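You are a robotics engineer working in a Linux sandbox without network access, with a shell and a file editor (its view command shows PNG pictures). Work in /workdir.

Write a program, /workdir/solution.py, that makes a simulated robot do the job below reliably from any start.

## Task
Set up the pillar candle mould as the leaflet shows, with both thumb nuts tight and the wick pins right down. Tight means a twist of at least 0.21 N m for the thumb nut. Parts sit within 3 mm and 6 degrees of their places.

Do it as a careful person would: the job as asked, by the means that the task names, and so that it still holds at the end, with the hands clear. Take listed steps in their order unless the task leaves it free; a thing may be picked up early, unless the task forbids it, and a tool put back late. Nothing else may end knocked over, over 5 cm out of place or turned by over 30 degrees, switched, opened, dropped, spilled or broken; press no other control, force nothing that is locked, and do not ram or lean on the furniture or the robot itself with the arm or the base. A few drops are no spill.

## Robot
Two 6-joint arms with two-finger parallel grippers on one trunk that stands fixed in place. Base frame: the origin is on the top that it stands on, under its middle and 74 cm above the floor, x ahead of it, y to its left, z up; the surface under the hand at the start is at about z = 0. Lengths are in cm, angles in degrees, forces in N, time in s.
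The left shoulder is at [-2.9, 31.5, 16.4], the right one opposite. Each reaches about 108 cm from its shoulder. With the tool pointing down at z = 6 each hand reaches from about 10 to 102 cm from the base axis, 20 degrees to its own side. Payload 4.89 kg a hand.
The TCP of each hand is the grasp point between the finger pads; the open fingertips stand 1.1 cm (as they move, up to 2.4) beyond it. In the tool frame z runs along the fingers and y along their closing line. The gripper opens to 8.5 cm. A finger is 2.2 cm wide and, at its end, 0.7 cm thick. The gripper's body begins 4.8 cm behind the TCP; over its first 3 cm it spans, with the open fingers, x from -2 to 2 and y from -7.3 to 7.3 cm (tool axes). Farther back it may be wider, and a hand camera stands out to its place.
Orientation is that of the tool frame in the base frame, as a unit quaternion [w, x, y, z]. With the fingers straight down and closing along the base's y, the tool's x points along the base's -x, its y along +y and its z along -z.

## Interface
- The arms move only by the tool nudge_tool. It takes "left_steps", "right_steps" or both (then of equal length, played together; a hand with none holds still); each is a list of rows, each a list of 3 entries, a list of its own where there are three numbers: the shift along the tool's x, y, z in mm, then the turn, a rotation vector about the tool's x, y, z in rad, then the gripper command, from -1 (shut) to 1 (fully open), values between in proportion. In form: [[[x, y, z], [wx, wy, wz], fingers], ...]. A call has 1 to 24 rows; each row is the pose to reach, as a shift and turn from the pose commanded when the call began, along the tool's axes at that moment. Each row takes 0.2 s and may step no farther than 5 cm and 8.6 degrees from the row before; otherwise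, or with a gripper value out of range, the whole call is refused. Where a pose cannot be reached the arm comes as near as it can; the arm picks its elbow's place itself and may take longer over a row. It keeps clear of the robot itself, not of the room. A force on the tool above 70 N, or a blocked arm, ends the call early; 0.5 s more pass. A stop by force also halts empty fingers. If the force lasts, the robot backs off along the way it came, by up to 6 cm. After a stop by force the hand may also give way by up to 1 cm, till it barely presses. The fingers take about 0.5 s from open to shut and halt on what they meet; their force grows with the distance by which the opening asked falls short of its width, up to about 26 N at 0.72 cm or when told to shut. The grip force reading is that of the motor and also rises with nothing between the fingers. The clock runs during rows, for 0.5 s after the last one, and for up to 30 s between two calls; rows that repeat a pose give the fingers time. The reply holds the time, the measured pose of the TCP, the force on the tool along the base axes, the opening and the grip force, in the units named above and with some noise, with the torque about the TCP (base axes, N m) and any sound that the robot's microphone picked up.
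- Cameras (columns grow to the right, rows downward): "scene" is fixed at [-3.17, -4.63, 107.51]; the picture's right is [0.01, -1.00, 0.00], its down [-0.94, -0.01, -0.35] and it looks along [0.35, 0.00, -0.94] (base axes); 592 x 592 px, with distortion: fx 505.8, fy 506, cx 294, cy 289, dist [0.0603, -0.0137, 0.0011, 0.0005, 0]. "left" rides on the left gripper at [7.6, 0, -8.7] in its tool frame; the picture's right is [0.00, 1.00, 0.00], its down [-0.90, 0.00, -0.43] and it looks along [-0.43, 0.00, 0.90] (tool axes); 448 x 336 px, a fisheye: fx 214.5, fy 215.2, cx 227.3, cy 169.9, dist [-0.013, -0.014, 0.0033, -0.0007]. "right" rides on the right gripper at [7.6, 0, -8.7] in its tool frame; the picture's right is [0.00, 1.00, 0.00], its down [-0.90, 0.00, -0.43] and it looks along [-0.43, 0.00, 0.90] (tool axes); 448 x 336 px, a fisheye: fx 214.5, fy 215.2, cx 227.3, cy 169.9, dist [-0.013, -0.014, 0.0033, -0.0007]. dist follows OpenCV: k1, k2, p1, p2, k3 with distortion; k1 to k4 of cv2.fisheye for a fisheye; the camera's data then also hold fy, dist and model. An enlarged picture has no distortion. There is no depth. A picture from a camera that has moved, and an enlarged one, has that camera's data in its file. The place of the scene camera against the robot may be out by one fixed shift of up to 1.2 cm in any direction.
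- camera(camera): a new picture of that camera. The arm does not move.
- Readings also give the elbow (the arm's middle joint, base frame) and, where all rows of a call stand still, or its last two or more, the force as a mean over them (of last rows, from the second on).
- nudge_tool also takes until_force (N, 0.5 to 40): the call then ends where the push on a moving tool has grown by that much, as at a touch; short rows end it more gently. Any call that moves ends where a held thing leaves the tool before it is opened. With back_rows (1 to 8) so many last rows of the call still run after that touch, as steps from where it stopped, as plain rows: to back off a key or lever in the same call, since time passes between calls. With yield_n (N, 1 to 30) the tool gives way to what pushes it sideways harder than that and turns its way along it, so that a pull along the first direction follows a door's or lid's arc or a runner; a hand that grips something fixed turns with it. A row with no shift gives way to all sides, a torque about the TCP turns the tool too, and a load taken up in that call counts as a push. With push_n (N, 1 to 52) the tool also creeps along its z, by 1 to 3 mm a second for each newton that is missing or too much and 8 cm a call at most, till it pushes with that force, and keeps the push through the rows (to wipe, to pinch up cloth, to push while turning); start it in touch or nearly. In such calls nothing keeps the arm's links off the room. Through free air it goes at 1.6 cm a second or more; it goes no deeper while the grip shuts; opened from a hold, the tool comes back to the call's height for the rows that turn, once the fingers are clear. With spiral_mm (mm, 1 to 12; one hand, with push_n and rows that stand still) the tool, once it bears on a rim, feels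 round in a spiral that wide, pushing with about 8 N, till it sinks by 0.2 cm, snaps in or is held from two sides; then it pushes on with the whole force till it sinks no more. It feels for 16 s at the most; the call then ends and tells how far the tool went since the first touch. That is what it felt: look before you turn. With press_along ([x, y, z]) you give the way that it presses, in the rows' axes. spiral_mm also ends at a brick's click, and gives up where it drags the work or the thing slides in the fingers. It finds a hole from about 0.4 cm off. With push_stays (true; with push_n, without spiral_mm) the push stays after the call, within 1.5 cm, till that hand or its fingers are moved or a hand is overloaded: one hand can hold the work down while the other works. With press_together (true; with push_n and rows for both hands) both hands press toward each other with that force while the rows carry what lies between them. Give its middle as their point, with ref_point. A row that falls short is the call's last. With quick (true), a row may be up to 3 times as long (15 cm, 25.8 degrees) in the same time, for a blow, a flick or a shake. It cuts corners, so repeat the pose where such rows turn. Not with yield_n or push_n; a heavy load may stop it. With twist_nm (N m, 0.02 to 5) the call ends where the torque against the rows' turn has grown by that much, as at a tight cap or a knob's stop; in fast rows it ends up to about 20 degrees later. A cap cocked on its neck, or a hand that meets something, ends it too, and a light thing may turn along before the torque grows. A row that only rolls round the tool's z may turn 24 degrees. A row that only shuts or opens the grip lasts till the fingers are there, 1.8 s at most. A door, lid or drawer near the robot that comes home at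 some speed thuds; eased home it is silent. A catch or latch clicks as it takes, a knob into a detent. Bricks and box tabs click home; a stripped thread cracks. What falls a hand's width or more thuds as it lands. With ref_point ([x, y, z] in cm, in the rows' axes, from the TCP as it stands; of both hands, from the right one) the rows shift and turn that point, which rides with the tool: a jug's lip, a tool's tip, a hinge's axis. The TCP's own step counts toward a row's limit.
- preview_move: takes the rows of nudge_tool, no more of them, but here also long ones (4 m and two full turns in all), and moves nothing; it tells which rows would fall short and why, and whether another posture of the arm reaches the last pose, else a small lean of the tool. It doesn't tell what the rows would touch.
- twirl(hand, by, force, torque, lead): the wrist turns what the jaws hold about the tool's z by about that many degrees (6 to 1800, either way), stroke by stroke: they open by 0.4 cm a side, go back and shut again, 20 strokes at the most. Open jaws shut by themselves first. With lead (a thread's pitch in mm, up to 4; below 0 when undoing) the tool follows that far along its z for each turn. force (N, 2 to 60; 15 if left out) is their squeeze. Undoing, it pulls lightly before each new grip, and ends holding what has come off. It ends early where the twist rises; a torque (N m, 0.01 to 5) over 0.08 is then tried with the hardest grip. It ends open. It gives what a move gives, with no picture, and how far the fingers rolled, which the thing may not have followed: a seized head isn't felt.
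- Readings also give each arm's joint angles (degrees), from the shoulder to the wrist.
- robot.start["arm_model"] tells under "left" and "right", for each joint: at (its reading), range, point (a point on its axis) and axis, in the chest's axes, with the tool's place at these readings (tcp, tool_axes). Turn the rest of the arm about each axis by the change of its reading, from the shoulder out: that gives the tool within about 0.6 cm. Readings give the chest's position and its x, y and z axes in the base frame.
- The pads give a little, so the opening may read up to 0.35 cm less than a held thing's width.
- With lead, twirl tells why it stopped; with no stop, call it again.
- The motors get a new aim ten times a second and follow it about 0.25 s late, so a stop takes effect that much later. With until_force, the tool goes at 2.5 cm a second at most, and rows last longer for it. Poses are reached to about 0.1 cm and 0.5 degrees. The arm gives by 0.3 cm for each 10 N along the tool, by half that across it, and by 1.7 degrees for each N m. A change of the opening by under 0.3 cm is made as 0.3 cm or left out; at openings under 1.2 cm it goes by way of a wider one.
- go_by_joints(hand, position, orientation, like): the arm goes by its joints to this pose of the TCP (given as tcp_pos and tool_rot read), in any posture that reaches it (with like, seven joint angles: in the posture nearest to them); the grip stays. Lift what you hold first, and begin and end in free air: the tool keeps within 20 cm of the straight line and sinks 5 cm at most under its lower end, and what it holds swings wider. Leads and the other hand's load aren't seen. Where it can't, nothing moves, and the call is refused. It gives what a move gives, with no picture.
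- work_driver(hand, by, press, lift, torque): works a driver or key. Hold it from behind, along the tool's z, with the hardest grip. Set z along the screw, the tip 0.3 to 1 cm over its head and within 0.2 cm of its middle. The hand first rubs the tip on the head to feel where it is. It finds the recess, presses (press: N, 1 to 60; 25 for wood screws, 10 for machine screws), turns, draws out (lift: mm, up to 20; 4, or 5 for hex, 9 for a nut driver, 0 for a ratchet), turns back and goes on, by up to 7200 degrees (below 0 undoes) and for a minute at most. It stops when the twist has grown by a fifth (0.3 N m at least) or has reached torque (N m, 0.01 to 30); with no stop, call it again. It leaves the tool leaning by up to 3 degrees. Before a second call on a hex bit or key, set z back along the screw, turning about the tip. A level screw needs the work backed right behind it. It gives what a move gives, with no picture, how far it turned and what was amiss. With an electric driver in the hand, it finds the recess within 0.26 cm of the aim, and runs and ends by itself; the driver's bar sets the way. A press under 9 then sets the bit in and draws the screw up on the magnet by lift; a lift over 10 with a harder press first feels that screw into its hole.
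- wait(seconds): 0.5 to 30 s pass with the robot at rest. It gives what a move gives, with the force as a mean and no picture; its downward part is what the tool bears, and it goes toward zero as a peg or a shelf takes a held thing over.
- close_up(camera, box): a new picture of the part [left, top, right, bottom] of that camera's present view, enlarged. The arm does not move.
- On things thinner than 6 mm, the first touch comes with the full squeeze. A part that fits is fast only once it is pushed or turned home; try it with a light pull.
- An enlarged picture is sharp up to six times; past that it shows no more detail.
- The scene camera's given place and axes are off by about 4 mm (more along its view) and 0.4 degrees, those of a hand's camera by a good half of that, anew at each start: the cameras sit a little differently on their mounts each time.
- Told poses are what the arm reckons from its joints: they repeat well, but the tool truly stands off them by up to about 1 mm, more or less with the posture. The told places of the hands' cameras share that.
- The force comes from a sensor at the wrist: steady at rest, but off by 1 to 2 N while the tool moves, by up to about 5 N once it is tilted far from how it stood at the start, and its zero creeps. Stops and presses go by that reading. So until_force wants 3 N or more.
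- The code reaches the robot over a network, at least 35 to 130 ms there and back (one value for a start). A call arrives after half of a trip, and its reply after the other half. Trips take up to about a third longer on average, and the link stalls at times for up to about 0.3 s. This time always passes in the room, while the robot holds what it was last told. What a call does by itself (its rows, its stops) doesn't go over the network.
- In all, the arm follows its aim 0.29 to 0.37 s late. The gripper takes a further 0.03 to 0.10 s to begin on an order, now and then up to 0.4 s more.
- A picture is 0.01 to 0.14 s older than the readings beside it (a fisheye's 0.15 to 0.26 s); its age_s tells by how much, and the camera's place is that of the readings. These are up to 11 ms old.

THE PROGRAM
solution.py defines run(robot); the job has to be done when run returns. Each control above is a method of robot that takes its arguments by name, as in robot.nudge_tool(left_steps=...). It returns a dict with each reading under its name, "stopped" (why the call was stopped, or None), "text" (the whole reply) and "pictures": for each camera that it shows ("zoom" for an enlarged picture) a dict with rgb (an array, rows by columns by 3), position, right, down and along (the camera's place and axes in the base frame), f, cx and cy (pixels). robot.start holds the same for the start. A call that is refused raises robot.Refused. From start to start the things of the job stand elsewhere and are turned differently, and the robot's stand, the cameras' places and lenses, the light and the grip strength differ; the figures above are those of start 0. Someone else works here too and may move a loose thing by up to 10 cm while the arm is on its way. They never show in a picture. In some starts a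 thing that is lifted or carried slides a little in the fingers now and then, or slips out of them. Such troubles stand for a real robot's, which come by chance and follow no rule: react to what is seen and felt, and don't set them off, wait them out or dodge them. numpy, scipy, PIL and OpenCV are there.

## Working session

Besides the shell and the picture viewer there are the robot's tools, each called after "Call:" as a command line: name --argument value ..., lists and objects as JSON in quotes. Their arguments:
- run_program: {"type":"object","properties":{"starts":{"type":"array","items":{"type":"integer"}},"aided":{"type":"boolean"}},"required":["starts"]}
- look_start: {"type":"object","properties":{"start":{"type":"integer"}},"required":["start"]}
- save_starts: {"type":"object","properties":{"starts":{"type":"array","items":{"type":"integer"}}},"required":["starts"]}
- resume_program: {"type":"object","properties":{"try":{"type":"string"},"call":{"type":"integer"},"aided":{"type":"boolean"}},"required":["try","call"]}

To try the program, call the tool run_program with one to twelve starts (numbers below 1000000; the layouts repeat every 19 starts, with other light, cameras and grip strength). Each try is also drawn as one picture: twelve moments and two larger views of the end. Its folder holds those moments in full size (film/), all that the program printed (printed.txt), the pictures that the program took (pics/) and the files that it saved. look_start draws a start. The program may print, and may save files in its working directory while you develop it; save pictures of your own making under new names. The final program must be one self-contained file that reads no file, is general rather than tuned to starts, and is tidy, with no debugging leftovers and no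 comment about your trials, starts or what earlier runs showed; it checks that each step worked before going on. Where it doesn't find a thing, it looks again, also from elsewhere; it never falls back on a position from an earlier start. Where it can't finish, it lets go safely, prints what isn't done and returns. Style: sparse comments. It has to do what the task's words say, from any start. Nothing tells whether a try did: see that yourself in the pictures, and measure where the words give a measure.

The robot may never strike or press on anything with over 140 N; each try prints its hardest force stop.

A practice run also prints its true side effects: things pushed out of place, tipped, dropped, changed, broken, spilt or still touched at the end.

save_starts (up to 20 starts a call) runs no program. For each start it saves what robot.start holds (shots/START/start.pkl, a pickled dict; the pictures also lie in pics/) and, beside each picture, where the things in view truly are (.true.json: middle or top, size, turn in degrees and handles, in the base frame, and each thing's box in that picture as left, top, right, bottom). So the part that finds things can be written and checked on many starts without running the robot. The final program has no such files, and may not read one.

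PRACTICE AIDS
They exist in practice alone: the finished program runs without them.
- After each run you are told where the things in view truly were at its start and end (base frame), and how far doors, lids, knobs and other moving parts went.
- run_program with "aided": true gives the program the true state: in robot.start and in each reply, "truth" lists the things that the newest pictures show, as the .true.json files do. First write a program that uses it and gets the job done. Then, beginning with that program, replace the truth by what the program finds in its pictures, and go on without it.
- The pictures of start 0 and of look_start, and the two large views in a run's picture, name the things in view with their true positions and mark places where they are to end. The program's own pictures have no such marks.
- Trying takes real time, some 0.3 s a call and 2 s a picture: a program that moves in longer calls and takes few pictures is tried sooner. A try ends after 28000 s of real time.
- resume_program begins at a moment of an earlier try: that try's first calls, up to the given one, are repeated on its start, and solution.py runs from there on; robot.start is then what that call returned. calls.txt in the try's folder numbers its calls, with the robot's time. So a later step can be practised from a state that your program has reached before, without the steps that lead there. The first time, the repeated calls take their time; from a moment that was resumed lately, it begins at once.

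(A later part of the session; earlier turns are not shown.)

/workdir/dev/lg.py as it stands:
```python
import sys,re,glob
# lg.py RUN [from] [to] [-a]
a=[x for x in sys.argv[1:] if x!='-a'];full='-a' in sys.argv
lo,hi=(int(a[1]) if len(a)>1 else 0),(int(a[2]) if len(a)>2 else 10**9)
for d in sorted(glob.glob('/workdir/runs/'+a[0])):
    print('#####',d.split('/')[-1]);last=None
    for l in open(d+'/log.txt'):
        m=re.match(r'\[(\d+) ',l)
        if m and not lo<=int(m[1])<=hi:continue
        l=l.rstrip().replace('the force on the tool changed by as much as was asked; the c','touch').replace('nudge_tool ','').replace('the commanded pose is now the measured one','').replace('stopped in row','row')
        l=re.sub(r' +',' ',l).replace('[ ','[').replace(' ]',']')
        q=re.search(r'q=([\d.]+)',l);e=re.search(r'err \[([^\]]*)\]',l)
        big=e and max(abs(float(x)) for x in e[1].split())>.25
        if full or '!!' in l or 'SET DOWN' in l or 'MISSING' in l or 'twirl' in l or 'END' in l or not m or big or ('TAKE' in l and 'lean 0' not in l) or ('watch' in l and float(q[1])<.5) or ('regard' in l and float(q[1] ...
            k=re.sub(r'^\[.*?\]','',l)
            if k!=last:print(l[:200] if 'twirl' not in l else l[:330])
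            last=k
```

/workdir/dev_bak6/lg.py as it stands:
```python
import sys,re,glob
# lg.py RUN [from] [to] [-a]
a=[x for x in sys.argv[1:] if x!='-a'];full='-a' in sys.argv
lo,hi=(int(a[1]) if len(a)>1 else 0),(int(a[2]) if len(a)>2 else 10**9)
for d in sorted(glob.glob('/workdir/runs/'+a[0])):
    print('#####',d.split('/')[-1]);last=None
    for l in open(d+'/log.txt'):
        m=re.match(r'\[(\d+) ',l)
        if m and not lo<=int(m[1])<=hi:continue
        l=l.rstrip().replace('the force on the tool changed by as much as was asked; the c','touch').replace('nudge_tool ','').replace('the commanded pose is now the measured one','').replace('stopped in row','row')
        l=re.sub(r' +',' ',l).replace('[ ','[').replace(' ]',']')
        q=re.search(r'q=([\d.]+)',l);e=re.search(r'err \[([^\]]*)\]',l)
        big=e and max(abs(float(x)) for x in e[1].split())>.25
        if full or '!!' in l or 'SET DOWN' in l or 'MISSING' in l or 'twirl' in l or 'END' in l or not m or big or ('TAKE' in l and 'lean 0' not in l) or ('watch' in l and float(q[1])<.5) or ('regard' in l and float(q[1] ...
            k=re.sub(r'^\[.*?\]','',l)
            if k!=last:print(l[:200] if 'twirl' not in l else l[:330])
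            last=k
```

Call:
run_program --starts '[114,115,116,118,120,121,124,126,128,130]' --aided true

```text
start 114: the program ran to its end; ended at 1392 s after 1584 calls; force stops 0; side effects: none; picture: runs/020_start114/film.png
truly, at the start (base frame, cm): mould base middle [33.0, -1.2, 6.2], turned 141.0 degrees; round seal middle [24.1, 29.5, 2.3], turned 164.0 degrees; round mould tube middle [18.4, 17.1, 4.3], turned 43.0 degrees; wick pin middle [31.7, -34.9, 7.2], turned -90.0 degrees; hexagonal seal middle [47.6, 40.6, 2.3], turned 97.0 degrees; hexagonal mould tube middle [35.7, 32.2, 5.7], turned 149.0 degrees; wick pin middle [37.7, -34.9, 7.2], turned -90.0 degrees; square seal middle [46.3, 31.3, 2.3], turned -116.0 degrees; square mould tube middle [36.2, 41.0, 5.7], turned 164.0 degrees; wick pin middle [43.7, -34.9, 7.2], turned -90.0 degrees; clamp bar middle [35.8, -19.5, 3.0], turned 0.0 degrees; thumb nut middle [26.5, -30.4, 2.2], turned 149.0 degrees; thumb nut middle [38.8, -27.5, 2.2], turned 90.0 degrees; napkin middle [35.8, -51.8, 1.6], its own corners [[33.5, -56.1, 0.1], [28.0, -50.7, 0.4], [31.8, -40.6, 2.8], [45.5, -58.1, 0.1]], 34% lying open; clamp board middle [35.8, -27.5, 2.5], turned -90.0 degrees; purple t-shirt middle [64.4, 42.5, 3.9], its own corners (two of the hem, then the upper outer ends) [[56.4, 43.0, 0.6], [64.0, 44.8, 0.5], [66.1, 32.7, 0.5], [58.4, 49.8, 0.7]], the middle of its top edge [73.6, 37.3, 0.5], 17% lying open
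truly, at the end (base frame, cm): mould base middle [32.9, -1.2, 6.2], turned 141.0 degrees; round seal middle [38.0, -5.3, 2.1], turned 36.0 degrees; round mould tube middle [38.0, -5.3, 6.0], turned 43.0 degrees; wick pin middle [38.0, -5.4, 7.1], turned -54.0 degrees; hexagonal seal middle [32.9, -1.2, 2.1], turned 80.0 degrees; hexagonal mould tube middle [33.0, -1.2, 6.0], turned 80.0 degrees; wick pin middle [27.8, 3.0, 7.1], turned 5.0 degrees; square seal middle [27.9, 3.0, 2.1], turned -129.0 degrees; square mould tube middle [27.9, 3.0, 6.0], turned 140.0 degrees; wick pin middle [32.9, -1.2, 7.1], turned -30.0 degrees; clamp bar middle [32.9, -1.2, 10.6], turned -39.0 degrees; thumb nut middle [24.0, 6.2, 12.4], turned 126.0 degrees; thumb nut middle [41.9, -8.5, 12.4], turned 155.0 degrees; napkin middle [35.8, -51.8, 1.6], its own corners [[33.5, -56.1, 0.1], [28.0, -50.7, 0.4], [31.8, -40.7, 2.8], [45.5, -58.1, 0.1]], 34% lying open; clamp board middle [35.8, -27.6, 2.5], turned -90.0 degrees; purple t-shirt middle [64.4, 42.5, 3.9], its own corners (two of the hem, then the upper outer ends) [[56.4, 43.0, 0.6], [64.0, 44.8, 0.5], [66.1, 32.7, 0.5], [58.4, 49.8, 0.7]], the middle of its top edge [73.6, 37.3, 0.5], 17% lying open
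placing the hexagonal seal: the hexagonal seal is not in the hand
placing the square seal: the square seal is not in the hand
placing the hexagonal tube: the hexagonal tube is not in the hand
placing the hexagonal tube: the hexagonal tube isn't where it was
placing the square tube: the square tube is not in the hand
placing the thumb nut: the thumb nut is not in the hand
placing the thumb nut: the thumb nut isn't where it was
placing the thumb nut: the thumb nut isn't where it was
placing the thumb nut: the thumb nut isn't where it was
placing the thumb nut: the thumb nut isn't where it was
setting the round tube's wick pin: the wick pin is not in the hand
setting the square tube's wick pin: the wick pin is not in the hand
The mould is set up.

start 115: the program ran to its end; ended at 4185 s after 5880 calls; force stops 0; side effects: pm nut1 was dropped, not set down; pm nut0 was dropped, not set down; pm tube1 was dropped, not set down; picture: runs/020_start115/film.png
truly, at the start (base frame, cm): mould base middle [29.0, 0.1, 6.2], turned -140.0 degrees; round seal middle [21.9, 33.1, 2.3], turned 134.0 degrees; round mould tube middle [14.6, 17.7, 4.3], turned 144.0 degrees; wick pin middle [26.7, -34.3, 7.2], turned -89.0 degrees; hexagonal seal middle [31.9, 19.2, 2.3], turned 162.0 degrees; hexagonal mould tube middle [41.4, 25.2, 5.7], turned -57.0 degrees; wick pin middle [32.6, -34.2, 7.2], turned -89.0 degrees; square seal middle [33.6, 29.3, 2.3], turned -149.0 degrees; square mould tube middle [29.9, 49.6, 2.2], turned -172.0 degrees; wick pin middle [38.7, -34.0, 7.2], turned -89.0 degrees; clamp bar middle [30.4, -18.7, 3.0], turned 1.0 degrees; thumb nut middle [22.9, -27.6, 2.2], turned 159.0 degrees; thumb nut middle [33.6, -26.7,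 2.2], turned 91.0 degrees; mould leaflet middle [57.2, 1.0, 13.3], turned -93.0 degrees; napkin middle [30.8, -51.8, 1.6], its own corners [[28.5, -56.1, 0.1], [23.0, -50.7, 0.4], [26.9, -40.3, 2.9], [40.5, -58.1, 0.1]], 34% lying open; clamp board middle [30.6, -26.7, 2.5], turned -89.0 degrees
truly, at the end (base frame, cm): mould base middle [29.0, 0.1, 6.2], turned -140.0 degrees; round seal middle [34.0, 4.4, 2.1], turned -26.0 degrees; round mould tube middle [34.0, 4.4, 6.0], turned -132.0 degrees; wick pin middle [28.9, 0.0, 7.1], turned 12.0 degrees; hexagonal seal middle [29.0, 0.0, 2.1], turned 160.0 degrees; hexagonal mould tube middle [29.0, 0.0, 6.0], turned 100.0 degrees; wick pin middle [33.9, 4.4, 7.1], turned -34.0 degrees; square seal middle [23.9, -4.3, 2.1], turned -50.0 degrees; square mould tube middle [23.9, -4.3, 6.0], turned 40.0 degrees; wick pin middle [-1.1, 7.2, 0.5], turned -129.0 degrees; clamp bar middle [28.9, 0.1, 10.6], turned 40.0 degrees; thumb nut middle [37.8, 7.6, 12.4], turned 176.0 degrees; thumb nut middle [20.1, -7.4, 12.4], turned 146.0 degrees; napkin middle [30.8, -51.8, 1.6], its own corners [[28.5, -56.1, 0.1], [23.0, -50.7, 0.4], [26.9, -40.3, 2.9], [40.5, -58.1, 0.1]], 34% lying open; purple t-shirt middle [59.4, 42.5, 3.9], its own corners (two of the hem, then the upper outer ends) [[51.4, 43.0, 0.6], [59.0, 44.8, 0.5], [61.1, 32.7, 0.5], [53.4, 49.8, 0.7]], the middle of its top edge [68.6, 37.3, 0.5], 17% lying open; laundry basket middle [58.6, 41.5, 4.5], turned -90.0 degrees
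placing the round tube: the round tube is not in the hand
placing the hexagonal tube: the hexagonal tube is not in the hand
placing the hexagonal tube: the hexagonal tube isn't where it was
placing the thumb nut: the thumb nut is not in the hand
placing the thumb nut: the thumb nut is not in the hand
setting the square tube's wick pin: the wick pin is not in the hand
setting the square tube's wick pin: the wick pin is nowhere to be seen
setting the square tube's wick pin: the wick pin is nowhere to be seen
setting the square tube's wick pin: the wick pin isn't where it was
setting the square tube's wick pin: the wick pin is nowhere to be seen
setting the square tube's wick pin: the wick pin is nowhere to be seen
setting the square tube's wick pin: the wick pin is nowhere to be seen
setting the square tube's wick pin: the wick pin is nowhere to be seen
setting the square tube's wick pin: the wick pin is nowhere to be seen
setting the square tube's wick pin: the wick pin is nowhere to be seen
setting the square tube's wick pin: the wick pin is nowhere to be seen
setting the square tube's wick pin: the wick pin is nowhere to be seen
setting the square tube's wick pin: the wick pin is nowhere to be seen
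setting the square tube's wick pin: the wick pin is nowhere to be seen
setting the square tube's wick pin: the wick pin is nowhere to be seen
setting the square tube's wick pin: the wick pin is nowhere to be seen
setting the square tube's wick pin: the wick pin is nowhere to be seen
setting the square tube's wick pin: the wick pin is nowhere to be seen
setting the square tube's wick pin: the wick pin is nowhere to be seen
setting the square tube's wick pin: the wick pin is nowhere to be seen
setting the square tube's wick pin: the wick pin is nowhere to be seen
setting the square tube's wick pin: the wick pin is nowhere to be seen
setting the square tube's wick pin: the wick pin is nowhere to be seen
Not done: setting the square tube's wick pin.

start 116: the program ran to its end; ended at 897 s after 1007 calls; force stops 0; side effects: none; picture: runs/020_start116/film.png
truly, at the start (base frame, cm): mould base middle [32.0, -9.2, 6.2], turned 60.0 degrees; round seal middle [13.6, 14.2, 0.9], turned -117.0 degrees; round mould tube middle [13.1, 26.6, 4.3], turned 128.0 degrees; wick pin middle [26.7, -45.0, 7.2], turned -90.0 degrees; hexagonal seal middle [30.8, 14.5, 2.3], turned -90.0 degrees; hexagonal mould tube middle [29.9, 22.8, 5.7], turned -23.0 degrees; wick pin middle [32.7, -45.0, 7.2], turned -90.0 degrees; square seal middle [39.7, 10.7, 2.3], turned 180.0 degrees; square mould tube middle [42.9, 29.6, 5.7], turned 77.0 degrees; wick pin middle [38.7, -45.0, 7.2], turned -90.0 degrees; clamp bar middle [30.8, -29.5, 3.0], turned 0.0 degrees; thumb nut middle [23.8, -37.5, 2.2], turned 90.0 degrees; thumb nut middle [33.8, -37.5, 2.2], turned 90.0 degrees; mould leaflet middle [57.5, -8.2, 13.3], turned -92.0 degrees; clamp board middle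 [30.8, -37.5, 2.5], turned -90.0 degrees; tube board middle [30.8, 20.5, 0.7], turned -90.0 degrees
truly, at the end (base frame, cm): mould base middle [32.0, -9.3, 6.2], turned 60.0 degrees; round seal middle [28.6, -14.9, 2.1], turned -168.0 degrees; round mould tube middle [28.6, -14.9, 6.0], turned 167.0 degrees; wick pin middle [35.3, -3.6, 7.1], turned -8.0 degrees; hexagonal seal middle [32.1, -9.3, 2.1], turned -60.0 degrees; hexagonal mould tube middle [32.1, -9.3, 6.0], turned -60.0 degrees; wick pin middle [32.0, -9.3, 7.1], turned -15.0 degrees; square seal middle [35.4, -3.6, 2.1], turned 60.0 degrees; square mould tube middle [35.4, -3.6, 6.0], turned -30.0 degrees; wick pin middle [28.7, -15.0, 7.1], turned -12.0 degrees; clamp bar middle [32.0, -9.3, 10.6], turned 60.0 degrees; thumb nut middle [26.1, -19.3, 12.4], turned 74.0 degrees; thumb nut middle [37.9, 0.7, 12.4], turned 104.0 degrees; clamp board middle [30.8, -37.5, 2.5], turned -90.0 degrees; purple t-shirt middle [59.5, 32.5, 3.9], its own corners (two of the hem, then the upper outer ends) [[51.4, 33.0, 0.6], [59.0, 34.8, 0.5], [61.1, 22.7, 0.5], [53.4, 39.8, 0.7]], the middle of its top edge [68.6, 27.2, 0.5], 17% lying open; laundry basket middle [58.6, 31.5, 4.5], turned -90.0 degrees
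placing the round seal: the round tube isn't where it was
placing the hexagonal tube: the hexagonal tube didn't go in
placing the thumb nut: the thumb nut is not in the hand
setting the square tube's wick pin: the wick pin is not in the hand
The mould is set up.

start 118: the program ran to its end; ended at 1545 s after 1497 calls; force stops 0; side effects: none; picture: runs/020_start118/film.png
truly, at the start (base frame, cm): mould base middle [35.1, -3.5, 6.2], turned -140.0 degrees; round seal middle [17.4, 26.3, 0.9], turned -31.0 degrees; round mould tube middle [18.7, 36.7, 4.3], turned -57.0 degrees; wick pin middle [30.5, -39.0, 7.2], turned -91.0 degrees; hexagonal seal middle [33.1, 20.7, 2.3], turned 83.0 degrees; hexagonal mould tube middle [35.8, 31.5, 5.7], turned -90.0 degrees; wick pin middle [36.5, -39.1, 7.2], turned -91.0 degrees; square seal middle [40.9, 17.1, 2.3], turned -148.0 degrees; square mould tube middle [44.1, 27.5, 5.7], turned 104.0 degrees; wick pin middle [42.5, -39.2, 7.2], turned -91.0 degrees; clamp bar middle [34.9, -23.6, 3.0], turned -1.0 degrees; thumb nut middle [27.8, -31.5, 2.2], turned 89.0 degrees; thumb nut middle [37.8, -31.7, 2.2], turned 89.0 degrees; mould leaflet middle [61.6, -8.1, 13.3], turned -91.0 degrees; napkin middle [35.9, -56.8, 1.6], its own corners [[33.5, -61.1, 0.1], [28.0, -55.7, 0.4], [31.9, -45.3, 2.9], [45.5, -63.1, 0.1]], 34% lying open; clamp board middle [34.8, -31.6, 2.5], turned -91.0 degrees
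truly, at the end (base frame, cm): mould base middle [35.1, -3.5, 6.2], turned -140.0 degrees; round seal middle [40.2, 0.7, 2.1], turned -72.0 degrees; round mould tube middle [40.2, 0.8, 6.0], turned -99.0 degrees; wick pin middle [35.1, -3.6, 7.1], turned -23.0 degrees; hexagonal seal middle [35.1, -3.5, 2.1], turned 100.0 degrees; hexagonal mould tube middle [35.1, -3.5, 6.0], turned -81.0 degrees; wick pin middle [30.0, -7.8, 7.1], turned -6.0 degrees; square seal middle [30.0, -7.7, 2.1], turned -51.0 degrees; square mould tube middle [30.0, -7.7, 6.0], turned -51.0 degrees; wick pin middle [40.2, 0.7, 7.1], turned -38.0 degrees; clamp bar middle [35.1, -3.6, 10.6], turned 40.0 degrees; thumb nut middle [26.1, -10.9, 12.4], turned 175.0 degrees; thumb nut middle [44.0, 3.9, 12.4], turned 174.0 degrees; clamp board middle [34.8, -31.6, 2.5], turned -91.0 degrees; purple t-shirt middle [64.5, 37.5, 3.9], its own corners (two of the hem, then the upper outer ends) [[56.4, 38.0, 0.6], [64.0, 39.8, 0.5], [66.1, 27.7, 0.5], [58.4, 44.8, 0.7]], the middle of its top edge [73.6, 32.3, 0.5], 17% lying open; napkin middle [35.9, -56.8, 1.6], its own corners [[33.5, -61.1, 0.1], [28.0, -55.7, 0.4], [31.9, -45.3, 2.9], [45.5, -63.1, 0.1]], 34% lying open
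placing the round seal: the round seal is not in the hand
placing the hexagonal tube: the hexagonal tube is not in the hand
placing the hexagonal tube: no room round the hexagonal tube
setting the square tube's wick pin: the wick pin is not in the hand
setting the square tube's wick pin: no room round the wick pin
setting the square tube's wick pin: no room round the wick pin
setting the square tube's wick pin: no room round the wick pin
setting the square tube's wick pin: no room round the wick pin
The mould is set up.

start 120: the program ran to its end; ended at 1339 s after 1424 calls; force stops 0; side effects: none; picture: runs/020_start120/film.png
truly, at the start (base frame, cm): mould base middle [34.5, 16.6, 6.2], turned -13.0 degrees; round seal middle [17.5, 34.2, 0.9], turned 145.0 degrees; round mould tube middle [18.1, 46.1, 4.3], turned 12.0 degrees; wick pin middle [30.5, -22.3, 7.2], turned -84.0 degrees; hexagonal seal middle [32.5, 53.8, 1.8], turned -2.0 degrees; hexagonal mould tube middle [36.6, 43.6, 5.7], turned 8.0 degrees; wick pin middle [36.4, -21.7, 7.2], turned -84.0 degrees; square seal middle [32.0, 30.1, 2.3], turned -120.0 degrees; square mould tube middle [46.9, 28.8, 5.7], turned -176.0 degrees; wick pin middle [42.4, -21.0, 7.2], turned -84.0 degrees; clamp bar middle [32.8, -6.5, 3.0], turned 6.0 degrees; thumb nut middle [26.8, -15.3, 2.2], turned 96.0 degrees; thumb nut middle [36.7, -14.1, 2.2], turned 96.0 degrees; mould leaflet middle [62.3, 9.1, 13.3], turned -90.0 degrees; napkin middle [35.8, -41.8, 1.6], its own corners [[33.4, -46.1, 0.1], [28.0, -40.8, 0.4], [31.9, -30.3, 2.9], [45.5, -48.1, 0.1]], 34% lying open; clamp board middle [33.7, -14.5, 2.5], turned -84.0 degrees
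truly, at the end (base frame, cm): mould base middle [34.5, 16.6, 6.2], turned -13.0 degrees; round seal middle [28.0, 18.0, 2.1], turned 173.0 degrees; round mould tube middle [28.0, 18.0, 6.0], turned 12.0 degrees; wick pin middle [34.4, 16.5, 7.1], turned -41.0 degrees; hexagonal seal middle [34.5, 16.6, 2.1], turned -73.0 degrees; hexagonal mould tube middle [34.5, 16.6, 6.0], turned -13.0 degrees; wick pin middle [27.9, 18.0, 7.1], turned -97.0 degrees; square seal middle [40.9, 15.1, 2.1], turned 167.0 degrees; square mould tube middle [40.8, 15.1, 6.0], turned 167.0 degrees; wick pin middle [40.8, 15.1, 7.1], turned -57.0 degrees; clamp bar middle [34.4, 16.6, 10.6], turned -13.0 degrees; thumb nut middle [23.1, 19.1, 12.4], turned 152.0 degrees; thumb nut middle [45.8, 14.0, 12.4], turned 122.0 degrees; napkin middle [35.8, -41.8, 1.6], its own corners [[33.4, -46.1, 0.1], [28.0, -40.8, 0.4], [31.9, -30.3, 2.9], [45.5, -48.1, 0.1]], 34% lying open; tube board middle [35.9, 40.5, 0.7], turned -90.0 degrees; mould leaflet middle [62.3, 9.1, 13.3], turned -90.0 degrees
placing the square seal: the square seal is not in the hand
placing the thumb nut: the thumb nut is not in the hand
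setting the hexagonal tube's wick pin: the wick pin isn't where it was
setting the square tube's wick pin: the wick pin isn't where it was
setting the square tube's wick pin: the wick pin is not in the hand
setting the square tube's wick pin: the wick pin is nowhere to be seen
The mould is set up.

start 121: the program ran to its end; ended at 4045 s after 5243 calls; force stops 0; side effects: none; picture: runs/020_start121/film.png
truly, at the start (base frame, cm): mould base middle [25.1, -0.9, 6.2], turned 151.0 degrees; round seal middle [20.3, 34.0, 2.3], turned 48.0 degrees; round mould tube middle [23.5, 48.4, 2.5], turned -179.0 degrees; wick pin middle [26.7, -34.9, 7.2], turned -90.0 degrees; hexagonal seal middle [29.1, 26.7, 2.3], turned 14.0 degrees; hexagonal mould tube middle [29.0, 34.6, 5.7], turned -4.0 degrees; wick pin middle [32.7, -34.9, 7.2], turned -90.0 degrees; square seal middle [42.9, 34.4, 2.3], turned -173.0 degrees; square mould tube middle [31.2, 11.5, 2.2], turned -167.0 degrees; wick pin middle [38.7, -34.9, 7.2], turned -90.0 degrees; clamp bar middle [30.8, -19.5, 3.0], turned 0.0 degrees; thumb nut middle [23.8, -27.5, 2.2], turned 90.0 degrees; thumb nut middle [33.8, -27.5, 2.2], turned 90.0 degrees; mould leaflet middle [56.1, 1.9, 13.3], turned -90.0 degrees; napkin middle [30.8, -51.8, 1.6], its own corners [[28.5, -56.1, 0.1], [23.0, -50.7, 0.4], [26.8, -40.6, 2.8], [40.5, -58.1, 0.1]], 34% lying open; clamp board middle [30.8, -27.5, 2.5], turned -90.0 degrees
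truly, at the end (base frame, cm): mould base middle [25.1, -0.9, 6.2], turned 151.0 degrees; round seal middle [30.9, -4.1, 2.1], turned -12.0 degrees; round mould tube middle [23.5, 48.4, 2.5], turned -179.0 degrees; wick pin middle [26.7, -34.9, 7.2], turned -90.0 degrees; hexagonal seal middle [33.1, 6.1, 1.0], turned -76.0 degrees; hexagonal mould tube middle [29.0, 34.6, 5.7], turned -4.0 degrees; wick pin middle [32.7, -34.9, 7.2], turned -90.0 degrees; square seal middle [42.9, 34.4, 2.3], turned -173.0 degrees; square mould tube middle [31.6, 11.6, 2.2], turned -166.0 degrees; wick pin middle [38.7, -34.9, 7.2], turned -90.0 degrees; clamp bar middle [30.8, -19.5, 3.0], turned 0.0 degrees; thumb nut middle [23.8, -27.5, 2.2], turned 90.0 degrees; thumb nut middle [33.8, -27.5, 2.2], turned 90.0 degrees; napkin middle [30.8, -51.8, 1.6], its own corners [[28.5, -56.1, 0.1], [23.0, -50.7, 0.4], [26.8, -40.6, 2.8], [40.5, -58.1, 0.1]], 34% lying open; purple t-shirt middle [59.4, 42.5, 3.9], its own corners (two of the hem, then the upper outer ends) [[51.4, 43.0, 0.6], [59.0, 44.8, 0.5], [61.1, 32.7, 0.5], [53.4, 49.8, 0.7]], the middle of its top edge [68.6, 37.3, 0.5], 17% lying open; clamp board middle [30.8, -27.5, 2.5], turned -90.0 degrees
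placing the round seal: the round seal is not in the hand
placing the hexagonal seal: the hexagonal seal is not in the hand
placing the hexagonal seal: the hexagonal seal is nowhere to be seen
placing the hexagonal seal: the hexagonal seal is nowhere to be seen
placing the hexagonal seal: the hexagonal seal is nowhere to be seen
placing the hexagonal seal: the hexagonal seal is nowhere to be seen
placing the hexagonal seal: the hexagonal seal is nowhere to be seen
placing the hexagonal seal: the hexagonal seal is nowhere to be seen
placing the hexagonal seal: the hexagonal seal is nowhere to be seen
placing the hexagonal seal: the hexagonal seal is nowhere to be seen
placing the hexagonal seal: the hexagonal seal is nowhere to be seen
placing the hexagonal seal: the hexagonal seal is nowhere to be seen
placing the hexagonal seal: the hexagonal seal is nowhere to be seen
placing the hexagonal seal: the hexagonal seal is nowhere to be seen
placing the hexagonal seal: the hexagonal seal is nowhere to be seen
placing the hexagonal seal: the hexagonal seal is nowhere to be seen
placing the hexagonal seal: the hexagonal seal is nowhere to be seen
placing the hexagonal seal: the hexagonal seal is nowhere to be seen
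placing the hexagonal seal: the hexagonal seal is nowhere to be seen
placing the hexagonal seal: the hexagonal seal is nowhere to be seen
placing the hexagonal seal: the hexagonal seal is nowhere to be seen
placing the hexagonal seal: the hexagonal seal is nowhere to be seen
placing the hexagonal seal: the hexagonal seal is nowhere to be seen
Not done: placing the hexagonal seal, placing the square seal, placing the round tube, placing the hexagonal tube, placing the square tube, placing the clamp bar, placing the thumb nut, setting the round tube's wick pin, setting the hexagonal tube's wick pin, setting the square tube's wick pin.

start 124: the program ran to its end; ended at 1273 s after 1495 calls; force stops 0; side effects: none; picture: runs/020_start124/film.png
truly, at the start (base frame, cm): mould base middle [30.3, 2.8, 6.2], turned -159.0 degrees; round seal middle [18.3, 34.5, 2.3], turned -170.0 degrees; round mould tube middle [14.4, 23.7, 4.3], turned 57.0 degrees; wick pin middle [25.6, -28.3, 7.2], turned -93.0 degrees; hexagonal seal middle [35.2, 22.9, 2.1], turned 172.0 degrees; hexagonal mould tube middle [38.6, 36.0, 5.7], turned -97.0 degrees; wick pin middle [31.6, -28.7, 7.2], turned -93.0 degrees; square seal middle [42.1, 29.5, 2.3], turned -94.0 degrees; square mould tube middle [32.8, 54.8, 2.2], turned 166.0 degrees; wick pin middle [37.6, -29.0, 7.2], turned -93.0 degrees; clamp bar middle [30.5, -13.1, 3.0], turned -3.0 degrees; thumb nut middle [23.1, -20.7, 2.2], turned 87.0 degrees; thumb nut middle [33.1, -21.3, 2.2], turned 87.0 degrees; mould leaflet middle [56.9, 3.6, 13.3], turned -88.0 degrees; napkin middle [30.8, -46.8, 1.6], its own corners [[28.5, -51.1, 0.1], [23.0, -45.7, 0.4], [26.9, -35.3, 2.9], [40.5, -53.1, 0.1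]], 34% lying open; clamp board middle [30.1, -21.1, 2.5], turned -93.0 degrees
truly, at the end (base frame, cm): mould base middle [30.3, 2.8, 6.2], turned -159.0 degrees; round seal middle [36.5, 5.2, 2.1], turned 150.0 degrees; round mould tube middle [36.5, 5.1, 6.0], turned 89.0 degrees; wick pin middle [30.3, 2.8, 7.1], turned -23.0 degrees; hexagonal seal middle [30.4, 2.8, 2.1], turned 141.0 degrees; hexagonal mould tube middle [30.4, 2.9, 6.0], turned -159.0 degrees; wick pin middle [36.4, 5.2, 7.1], turned -53.0 degrees; square seal middle [24.2, 0.3, 2.1], turned -159.0 degrees; square mould tube middle [24.2, 0.4, 6.0], turned -159.0 degrees; wick pin middle [24.1, 0.4, 7.1], turned 95.0 degrees; clamp bar middle [30.3, 2.8, 10.6], turned 21.0 degrees; thumb nut middle [41.1, 7.0, 12.4], turned 96.0 degrees; thumb nut middle [19.5, -1.4, 12.4], turned -174.0 degrees; napkin middle [31.7, -47.5, 0.9], its own corners [[28.7, -51.1, 0.1], [23.4, -46.2, 1.1], [27.9, -38.3, 0.2], [41.2, -53.9, 0.1]], 35% lying open; clamp board middle [36.3, -30.3, 2.6], turned -61.0 degrees; purple t-shirt middle [59.4, 47.5, 3.9], its own corners (two of the hem, then the upper outer ends) [[51.4, 48.0, 0.6], [59.0, 49.8, 0.5], [61.1, 37.7, 0.5], [53.4, 54.8, 0.7]], the middle of its top edge [68.6, 42.3, 0.5], 17% lying open
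placing the hexagonal seal: the hexagonal seal is not in the hand
placing the square tube: the square tube isn't where it was
placing the square tube: the square tube is not in the hand
placing the thumb nut: the thumb nut is not in the hand
setting the hexagonal tube's wick pin: the wick pin is not in the hand
setting the hexagonal tube's wick pin: the wick pin is not in the hand
setting the square tube's wick pin: the wick pin isn't where it was
setting the square tube's wick pin: the wick pin is not in the hand
The mould is set up.

start 126: the program ran to its end; ended at 1453 s after 1610 calls; force stops 0; side effects: none; picture: runs/020_start126/film.png
truly, at the start (base frame, cm): mould base middle [35.4, 1.5, 6.2], turned 154.0 degrees; round seal middle [17.4, 27.4, 0.9], turned -37.0 degrees; round mould tube middle [23.3, 39.4, 5.7], turned 173.0 degrees; wick pin middle [31.3, -32.8, 7.2], turned -87.0 degrees; hexagonal seal middle [38.3, 21.8, 2.3], turned 77.0 degrees; hexagonal mould tube middle [34.6, 35.6, 5.7], turned -123.0 degrees; wick pin middle [37.3, -32.5, 7.2], turned -87.0 degrees; square seal middle [46.1, 28.6, 2.3], turned 26.0 degrees; square mould tube middle [47.5, 49.1, 2.2], turned 113.0 degrees; wick pin middle [43.3, -32.1, 7.2], turned -87.0 degrees; clamp bar middle [34.5, -17.2, 3.0], turned 3.0 degrees; thumb nut middle [28.0, -25.6, 2.2], turned 93.0 degrees; thumb nut middle [37.9, -25.0, 2.2], turned 93.0 degrees; mould leaflet middle [62.0, 4.2, 13.3], turned -90.0 degrees; napkin middle [35.8, -51.8, 1.6], its own corners [[33.5, -56.1, 0.1], [28.0, -50.7, 0.4], [31.9, -40.3, 2.9], [45.5, -58.1, 0.1]], 34% lying open; clamp board middle [35.0, -25.2, 2.5], turned -87.0 degrees
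truly, at the end (base frame, cm): mould base middle [35.4, 1.5, 6.2], turned 154.0 degrees; round seal middle [41.4, -1.4, 2.1], turned -164.0 degrees; round mould tube middle [41.4, -1.4, 6.0], turned 91.0 degrees; wick pin middle [41.3, -1.4, 7.1], turned -43.0 degrees; hexagonal seal middle [35.5, 1.5, 2.1], turned 34.0 degrees; hexagonal mould tube middle [35.5, 1.5, 6.0], turned -146.0 degrees; wick pin middle [35.4, 1.4, 7.1], turned 79.0 degrees; square seal middle [29.5, 4.4, 2.1], turned -26.0 degrees; square mould tube middle [29.6, 4.4, 6.0], turned 64.0 degrees; wick pin middle [29.6, 4.4, 7.1], turned 109.0 degrees; clamp bar middle [35.5, 1.5, 10.6], turned -27.0 degrees; thumb nut middle [25.0, 6.6, 12.4], turned 169.0 degrees; thumb nut middle [45.8, -3.7, 12.4], turned 169.0 degrees; napkin middle [35.8, -51.8, 1.6], its own corners [[33.5, -56.1, 0.1], [28.0, -50.7, 0.4], [31.9, -40.3, 2.9], [45.5, -58.1, 0.1]], 34% lying open; purple t-shirt middle [64.4, 42.5, 3.9], its own corners (two of the hem, then the upper outer ends) [[56.4, 43.0, 0.6], [64.0, 44.8, 0.5], [66.1, 32.7, 0.5], [58.4, 49.8, 0.7]], the middle of its top edge [73.6, 37.3, 0.5], 17% lying open; clamp board middle [35.0, -25.2, 2.5], turned -87.0 degrees
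placing the round tube: the round tube is not in the hand
placing the square tube: the square tube is not in the hand
placing the clamp bar: the clamp bar is not in the hand
placing the thumb nut: the thumb nut is not in the hand
setting the hexagonal tube's wick pin: the wick pin is not in the hand
setting the square tube's wick pin: the wick pin is not in the hand
The mould is set up.

start 128: the program ran to its end; ended at 2663 s after 2657 calls; force stops 0; side effects: none; picture: runs/020_start128/film.png
truly, at the start (base frame, cm): mould base middle [31.0, -4.1, 6.2], turned -167.0 degrees; round seal middle [19.7, 20.4, 1.6], turned -101.0 degrees; round mould tube middle [16.6, 29.9, 2.5], turned -89.0 degrees; wick pin middle [30.4, -36.2, 7.2], turned -89.0 degrees; hexagonal seal middle [47.7, 28.3, 2.3], turned -88.0 degrees; hexagonal mould tube middle [32.4, 20.7, 5.7], turned 141.0 degrees; wick pin middle [36.4, -36.1, 7.2], turned -89.0 degrees; square seal middle [42.0, 21.3, 2.3], turned 102.0 degrees; square mould tube middle [35.3, 44.4, 2.2], turned 159.0 degrees; wick pin middle [42.4, -36.1, 7.2], turned -89.0 degrees; clamp bar middle [34.3, -20.7, 3.0], turned 1.0 degrees; thumb nut middle [27.4, -28.8, 2.2], turned 91.0 degrees; thumb nut middle [37.4, -28.7, 2.2], turned 91.0 degrees; napkin middle [35.9, -56.8, 1.6], its own corners [[33.5, -61.1, 0.1], [28.0, -55.7, 0.4], [31.9, -45.3, 2.9], [45.5, -63.1, 0.1]], 34% lying open; clamp board middle [34.4, -28.7, 2.5], turned -89.0 degrees; mould leaflet middle [61.7, -4.0, 13.3], turned -88.0 degrees
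truly, at the end (base frame, cm): mould base middle [31.0, -4.1, 6.2], turned -167.0 degrees; round seal middle [37.5, -2.7, 2.1], turned -176.0 degrees; round mould tube middle [37.5, -2.7, 6.0], turned -67.0 degrees; wick pin middle [37.4, -2.7, 7.1], turned -63.0 degrees; hexagonal seal middle [31.1, -4.1, 2.1], turned -107.0 degrees; hexagonal mould tube middle [31.1, -4.1, 6.0], turned 133.0 degrees; wick pin middle [32.8, -8.9, 1.6], turned -20.0 degrees; square seal middle [24.6, -5.6, 2.1], turned 103.0 degrees; square mould tube middle [24.6, -5.7, 6.0], turned -167.0 degrees; wick pin middle [42.4, -36.1, 7.2], turned -89.0 degrees; clamp bar middle [31.0, -4.1, 10.6], turned 13.0 degrees; thumb nut middle [19.7, -6.7, 12.4], turned -2.0 degrees; thumb nut middle [42.3, -1.5, 12.4], turned 118.0 degrees; purple t-shirt middle [64.5, 37.5, 3.9], its own corners (two of the hem, then the upper outer ends) [[56.4, 38.0, 0.6], [64.0, 39.8, 0.5], [66.1, 27.7, 0.5], [58.4, 44.8, 0.7]], the middle of its top edge [73.6, 32.3, 0.5], 17% lying open; clamp board middle [34.4, -28.7, 2.5], turned -89.0 degrees; napkin middle [35.9, -56.8, 1.6], its own corners [[33.5, -61.1, 0.1], [28.0, -55.7, 0.4], [31.9, -45.3, 2.9], [45.5, -63.1, 0.1]], 34% lying open
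placing the hexagonal seal: the hexagonal seal is not in the hand
placing the round tube: the round tube is not in the hand
placing the round tube: the round tube is not in the hand
placing the thumb nut: the thumb nut is not in the hand
placing the thumb nut: the thumb nut isn't where it was
placing the thumb nut: the thumb nut lies the other way up
setting the round tube's wick pin: the wick pin is not in the hand
setting the hexagonal tube's wick pin: the wick pin is not in the hand
setting the hexagonal tube's wick pin: the wick pin isn't where it was
setting the hexagonal tube's wick pin: the hands can't get at the wick pin
setting the hexagonal tube's wick pin: the hands can't get at the wick pin
setting the hexagonal tube's wick pin: the hands can't get at the wick pin
setting the hexagonal tube's wick pin: the hands can't get at the wick pin
setting the hexagonal tube's wick pin: the hands can't get at the wick pin
setting the hexagonal tube's wick pin: the hands can't get at the wick pin
setting the hexagonal tube's wick pin: the hands can't get at the wick pin
setting the hexagonal tube's wick pin: the hands can't get at the wick pin
setting the hexagonal tube's wick pin: the hands can't get at the wick pin
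setting the hexagonal tube's wick pin: the hands can't get at the wick pin
setting the hexagonal tube's wick pin: the hands can't get at the wick pin
setting the hexagonal tube's wick pin: the hands can't get at the wick pin
setting the hexagonal tube's wick pin: the hands can't get at the wick pin
setting the hexagonal tube's wick pin: the hands can't get at the wick pin
setting the hexagonal tube's wick pin: the hands can't get at the wick pin
setting the hexagonal tube's wick pin: the hands can't get at the wick pin
setting the hexagonal tube's wick pin: the hands can't get at the wick pin
setting the hexagonal tube's wick pin: the hands can't get at the wick pin
setting the hexagonal tube's wick pin: the hands can't get at the wick pin
setting the hexagonal tube's wick pin: the hands can't get at the wick pin
setting the hexagonal tube's wick pin: the hands can't get at the wick pin
setting the hexagonal tube's wick pin: the hands can't get at the wick pin
Not done: setting the hexagonal tube's wick pin, setting the square tube's wick pin.

start 130: the program ran to its end; ended at 1096 s after 1187 calls; force stops 0; side effects: none; picture: runs/020_start130/film.png
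truly, at the start (base frame, cm): mould base middle [25.2, 1.9, 6.2], turned 3.0 degrees; round seal middle [16.3, 31.6, 2.1], turned 56.0 degrees; round mould tube middle [15.2, 53.7, 2.5], turned 21.0 degrees; wick pin middle [26.7, -29.9, 7.2], turned -90.0 degrees; hexagonal seal middle [38.9, 22.4, 1.9], turned 41.0 degrees; hexagonal mould tube middle [30.2, 47.4, 5.7], turned -2.0 degrees; wick pin middle [32.7, -29.9, 7.2], turned -90.0 degrees; square seal middle [39.8, 29.5, 2.3], turned -90.0 degrees; square mould tube middle [27.9, 26.0, 5.7], turned 95.0 degrees; wick pin middle [38.7, -29.9, 7.2], turned -90.0 degrees; clamp bar middle [30.8, -14.5, 3.0], turned 0.0 degrees; thumb nut middle [22.1, -26.3, 2.2], turned 69.0 degrees; thumb nut middle [33.8, -22.5, 2.2], turned 90.0 degrees; mould leaflet middle [57.9, 4.6, 13.3], turned -88.0 degrees; napkin middle [30.8, -46.8, 1.6], its own corners [[28.5, -51.1, 0.1], [23.0, -45.7, 0.4], [26.8, -35.6, 2.8], [40.5, -53.1, 0.1]], 34% lying open; clamp board middle [30.8, -22.5, 2.5], turned -90.0 degrees
truly, at the end (base frame, cm): mould base middle [25.2, 1.9, 6.2], turned 3.0 degrees; round seal middle [18.6, 1.6, 2.1], turned 67.0 degrees; round mould tube middle [18.7, 1.6, 6.0], turned 170.0 degrees; wick pin middle [25.2, 1.8, 7.1], turned 7.0 degrees; hexagonal seal middle [25.2, 1.9, 2.1], turned 3.0 degrees; hexagonal mould tube middle [25.2, 1.9, 6.0], turned -117.0 degrees; wick pin middle [18.6, 1.6, 7.1], turned -41.0 degrees; square seal middle [31.8, 2.2, 2.1], turned 93.0 degrees; square mould tube middle [31.8, 2.2, 6.0], turned 93.0 degrees; wick pin middle [31.8, 2.2, 7.1], turned -45.0 degrees; clamp bar middle [25.2, 1.9, 10.6], turned 3.0 degrees; thumb nut middle [36.8, 2.5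, 12.4], turned 48.0 degrees; thumb nut middle [13.6, 1.3, 12.4], turned 167.0 degrees; napkin middle [30.8, -46.8, 1.6], its own corners [[28.5, -51.1, 0.1], [23.0, -45.7, 0.4], [26.8, -35.6, 2.8], [40.5, -53.1, 0.1]], 34% lying open; purple t-shirt middle [59.4, 47.5, 3.9], its own corners (two of the hem, then the upper outer ends) [[51.4, 48.0, 0.6], [59.0, 49.8, 0.5], [61.1, 37.7, 0.5], [53.4, 54.8, 0.7]], the middle of its top edge [68.6, 42.3, 0.5], 17% lying open; laundry basket middle [58.6, 46.5, 4.5], turned -90.0 degrees
placing the hexagonal tube: the hexagonal tube is not in the hand
placing the thumb nut: the thumb nut is not in the hand
placing the thumb nut: the thumb nut is not in the hand
setting the hexagonal tube's wick pin: the wick pin is not in the hand
The mould is set up.
```

```bash
cd /workdir; python3 dev/lg.py '020_start115' 0 1500 | grep -v "watch wick pin.*t0\.[0-9] q=0.[67]" | cut -c1-170 | uniq | head -70
```

```text
##### 020_start115
[150 127s] identify wick pin (26.44,-34.20,1.69) y0 t0.0 q=0.68 err [-0.26 0.1 0.09] tt1
[156 164s] TAKE left round seal (21.94,33.25,1.40) y149 t0.0 lean 10
[337 308s] !! sound ['heard: thud']
[337 308s] !! FORCED DROP round tube (30.33,7.01,9.49) y-7 t0.3
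[338 309s] !! placing the round tube: the round tube is not in the hand
[380 332s] TAKE left round tube (36.77,1.96,5.54) y-33 t90.0 lean 45
[404 370s] SET DOWN round tube
[500 452s] !! sound ['heard: thud']
[500 452s] !! FORCED DROP hexagonal tube (32.80,8.00,16.87) y-13 t0.3
[501 454s] !! placing the hexagonal tube: the hexagonal tube is not in the hand
[542 477s] TAKE left hexagonal tube (29.15,7.63,2.30) y-117 t90.0 lean 70
[566 502s] SET DOWN hexagonal tube
[579 515s] #54 watch hexagonal tube (30.45,12.44,2.17) y-99 t91.0 q=0.20 mv [0.68 5.46] err [0.3 -0.99 -0.2] tt90
[579 515s] !! placing the hexagonal tube: the hexagonal tube isn't where it was
[619 538s] TAKE left hexagonal tube (30.14,13.55,2.30) y93 t90.0 lean 45
[646 563s] SET DOWN hexagonal tube
[724 625s] TAKE left square tube (30.66,45.54,2.20) y99 t90.0 lean 30
[883 768s] !! sound ['heard: thud']
[883 768s] !! FORCED DROP thumb nut (26.08,-16.02,17.00) y3 t0.3
[884 769s] !! placing the thumb nut: the thumb nut is not in the hand
[970 829s] TAKE right thumb nut (22.76,-27.53,1.40) y55 t0.0 lean 10
[997 852s] !! sound ['heard: thud']
[997 852s] !! FORCED DROP thumb nut (27.74,-15.83,16.95) y50 t0.9
[998 853s] !! placing the thumb nut: the thumb nut is not in the hand
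[1210 1025s] #140 watch wick pin (28.78,-0.02,1.94) y40 t1.0 q=0.63 mv [0.36 1.07] err [-0.21 -0.06 0.44] tt1
[1225 1040s] #143 watch wick pin (28.79,-0.02,1.90) y40 t1.1 q=0.62 mv [0.49 1.09] err [-0.19 -0.08 0.4] tt1
[1253 1065s] !! sound ['heard: thud']
[1253 1065s] !! FORCED DROP wick pin (23.86,-4.21,13.03) y50 t0.3
[1254 1067s] !! setting the square tube's wick pin: the wick pin is not in the hand
[1261 1074s] #147 watch wick pin (23.76,-4.26,1.20) y40 t1.1 q=0.12 mv [0.37 1.19] err [-5.21 -4.34 -0.3] tt1
[1262 1074s] #148 watch wick pin (23.81,-4.40,2.75) y40 t0.2 q=0.16 mv [0.26 0.24] err [-5.08 -4.41 1.25] tt1
[1299 1093s] identify wick pin (28.89,6.12,0.94) y130 t91.2 q=0.20 err [-0.73 5.34 -6.27] tt0
[1309 1133s] !! SHOVE left wick pin True [33.17 9.74 0.83] [23.17 9.7 0.83]
[1346 1156s] identify wick pin MISSING
```

```bash
cd /workdir && python3 dev/lg.py '020_start124' 850 1500 | grep -v "watch wick pin.*t0\.[0-9] q=0.[67]" | cut -c1-170 | uniq | head -60; grep -h "FORCED" runs/020_*/log.txt | sed 's/.*DROP//' | awk '{print $1,$2,$3}' | sed 's/(.*,//;s/)//' | tr '\n' ';'
```

```text
##### 020_start124
[941 821s] !! sound ['heard: thud']
[941 821s] !! FORCED DROP thumb nut (32.54,-7.07,16.89) y46 t0.0
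[942 822s] !! placing the thumb nut: the thumb nut is not in the hand
[1124 966s] !! FORCED DROP wick pin (25.52,-27.42,16.06) y-28 t0.1
[1125 967s] !! setting the hexagonal tube's wick pin: the wick pin is not in the hand
[1170 1006s] #130 watch wick pin (25.27,-28.55,1.73) y-38 t0.1 q=0.47 mv [0.19 0.08] err [-0.24 -0.14 0.13] tt2
[1183 1010s] #131 watch wick pin (25.30,-28.55,1.72) y-38 t0.1 q=0.46 mv [0.17 0.07] err [-0.21 -0.15 0.12] tt2
[1189 1018s] !! setting the hexagonal tube's wick pin: the wick pin is not in the hand
[1234 1055s] #134 watch wick pin (36.82,-39.04,1.73) y-30 t0.3 q=0.48 mv [0.19 0.28] err [0.21 -0.17 -0.07] tt3
[1247 1059s] #135 watch wick pin (36.80,-39.03,1.75) y-30 t0.3 q=0.48 mv [0.2 0.3] err [0.19 -0.16 -0.05] tt3
[1305 1116s] #147 watch wick pin (37.43,-28.92,1.55) y-1 t0.0 q=0.03 mv [0.03 0.02] err [-9.37 3.98 -0.15] tt2
[1305 1116s] !! setting the square tube's wick pin: the wick pin isn't where it was
[1349 1149s] #149 watch wick pin (46.62,-32.89,1.68) y-11 t0.2 q=0.44 mv [0.15 0.15] err [-0.19 0.01 -0.02] tt2
[1362 1153s] #150 watch wick pin (46.62,-32.88,1.68) y-11 t0.2 q=0.45 mv [0.13 0.16] err [-0.19 0.01 -0.02] tt2
[1372 1167s] !! sound ['heard: thud']
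[1372 1167s] !! FORCED DROP wick pin (41.11,-24.79,17.02) y4 t0.3
[1373 1168s] !! setting the square tube's wick pin: the wick pin is not in the hand
[1414 1192s] TAKE right wick pin (45.96,-26.01,1.50) y-32 t86.4 lean 45
[1495 1273s] !! The mould is set up.
[1495 1273s] END real 2143 cpu 172
hexagonal seal 7.06;square seal 4.95;hexagonal tube 6.87;thumb nut 14.42;wick pin 11.35;wick pin 16.13;round tube 9.49;hexagonal tube 16.87;thumb nut 17.00;thumb nut 16.95;wick pin 13.03;hexagonal tube 3.41;thumb nut 14.43;wick pin 11.51;round seal 3.62;hexagonal tube 17.01;wick pin 16.18;square seal 6.95;wick pin 13.89;round seal 9.94;hexagonal seal 7.01;thumb nut 16.89;wick pin 16.06;wick pin 17.02;round tube 11.17;square tube 8.07;clamp bar 18.23;thumb nut 16.97;wick pin 16.21;wick pin 16.29;hexagonal seal 3.60;thumb nut 16.92;wick pin 14.35;wick pin 14.63;hexagonal tube 8.83;thumb nut 16.92;thumb nut 16.92;wick pin 16.06;
```

```bash
cd /workdir && python3 dev/lg.py '020_start124' 1124 1250 -a | cut -c1-190; sed -n '1180,1192p' runs/020_start124/calls.txt | cut -c1-220
```

```text
##### 020_start124
[1124 966s] !! FORCED DROP wick pin (25.52,-27.42,16.06) y-28 t0.1
[1125 967s] !! setting the hexagonal tube's wick pin: the wick pin is not in the hand
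[1165 991s] identify wick pin (25.32,-28.52,1.63) y2 t0.0 q=0.70 err [-0.18 -0.12 0.03] tt2
[1165 991s] #129 identified cpu 7 []
[1166 991s] TAKE right wick pin (25.32,-28.52,1.63) y-38 t0.0 lean 0
[1170 1006s] #130 watch wick pin (25.27,-28.55,1.73) y-38 t0.1 q=0.47 mv [0.19 0.08] err [-0.24 -0.14 0.13] tt2
[1183 1010s] #131 watch wick pin (25.30,-28.55,1.72) y-38 t0.1 q=0.46 mv [0.17 0.07] err [-0.21 -0.15 0.12] tt2
[1187 1016s] #132 watch wick pin (25.37,-28.60,1.56) y-38 t0.1 q=0.50 mv [0.09 0.1] err [-0.14 -0.2 -0.04] tt2
[1189 1018s] !! setting the hexagonal tube's wick pin: the wick pin is not in the hand
[1229 1042s] identify wick pin (36.76,-39.08,1.71) y-0 t0.0 q=0.45 err [0.16 -0.18 -0.09] tt3
[1229 1042s] #133 identified cpu 4 []
[1230 1042s] TAKE right wick pin (36.76,-39.08,1.71) y-30 t0.0 lean 0
[1234 1055s] #134 watch wick pin (36.82,-39.04,1.73) y-30 t0.3 q=0.48 mv [0.19 0.28] err [0.21 -0.17 -0.07] tt3
[1247 1059s] #135 watch wick pin (36.80,-39.03,1.75) y-30 t0.3 q=0.48 mv [0.2 0.3] err [0.19 -0.16 -0.05] tt3
1180 1008.1 s close_up
1181 1009.2 s nudge_tool
1182 1010.3 s wait
1183 1010.4 s close_up
1184 1011.5 s nudge_tool
1185 1014.8 s nudge_tool
1186 1015.9 s wait
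1187 1015.9 s close_up
1188 1016.9 s nudge_tool
1189 1018.2 s nudge_tool
1190 1019.3 s wait
1191 1020.6 s nudge_tool
1192 1021.7 s nudge_tool
```

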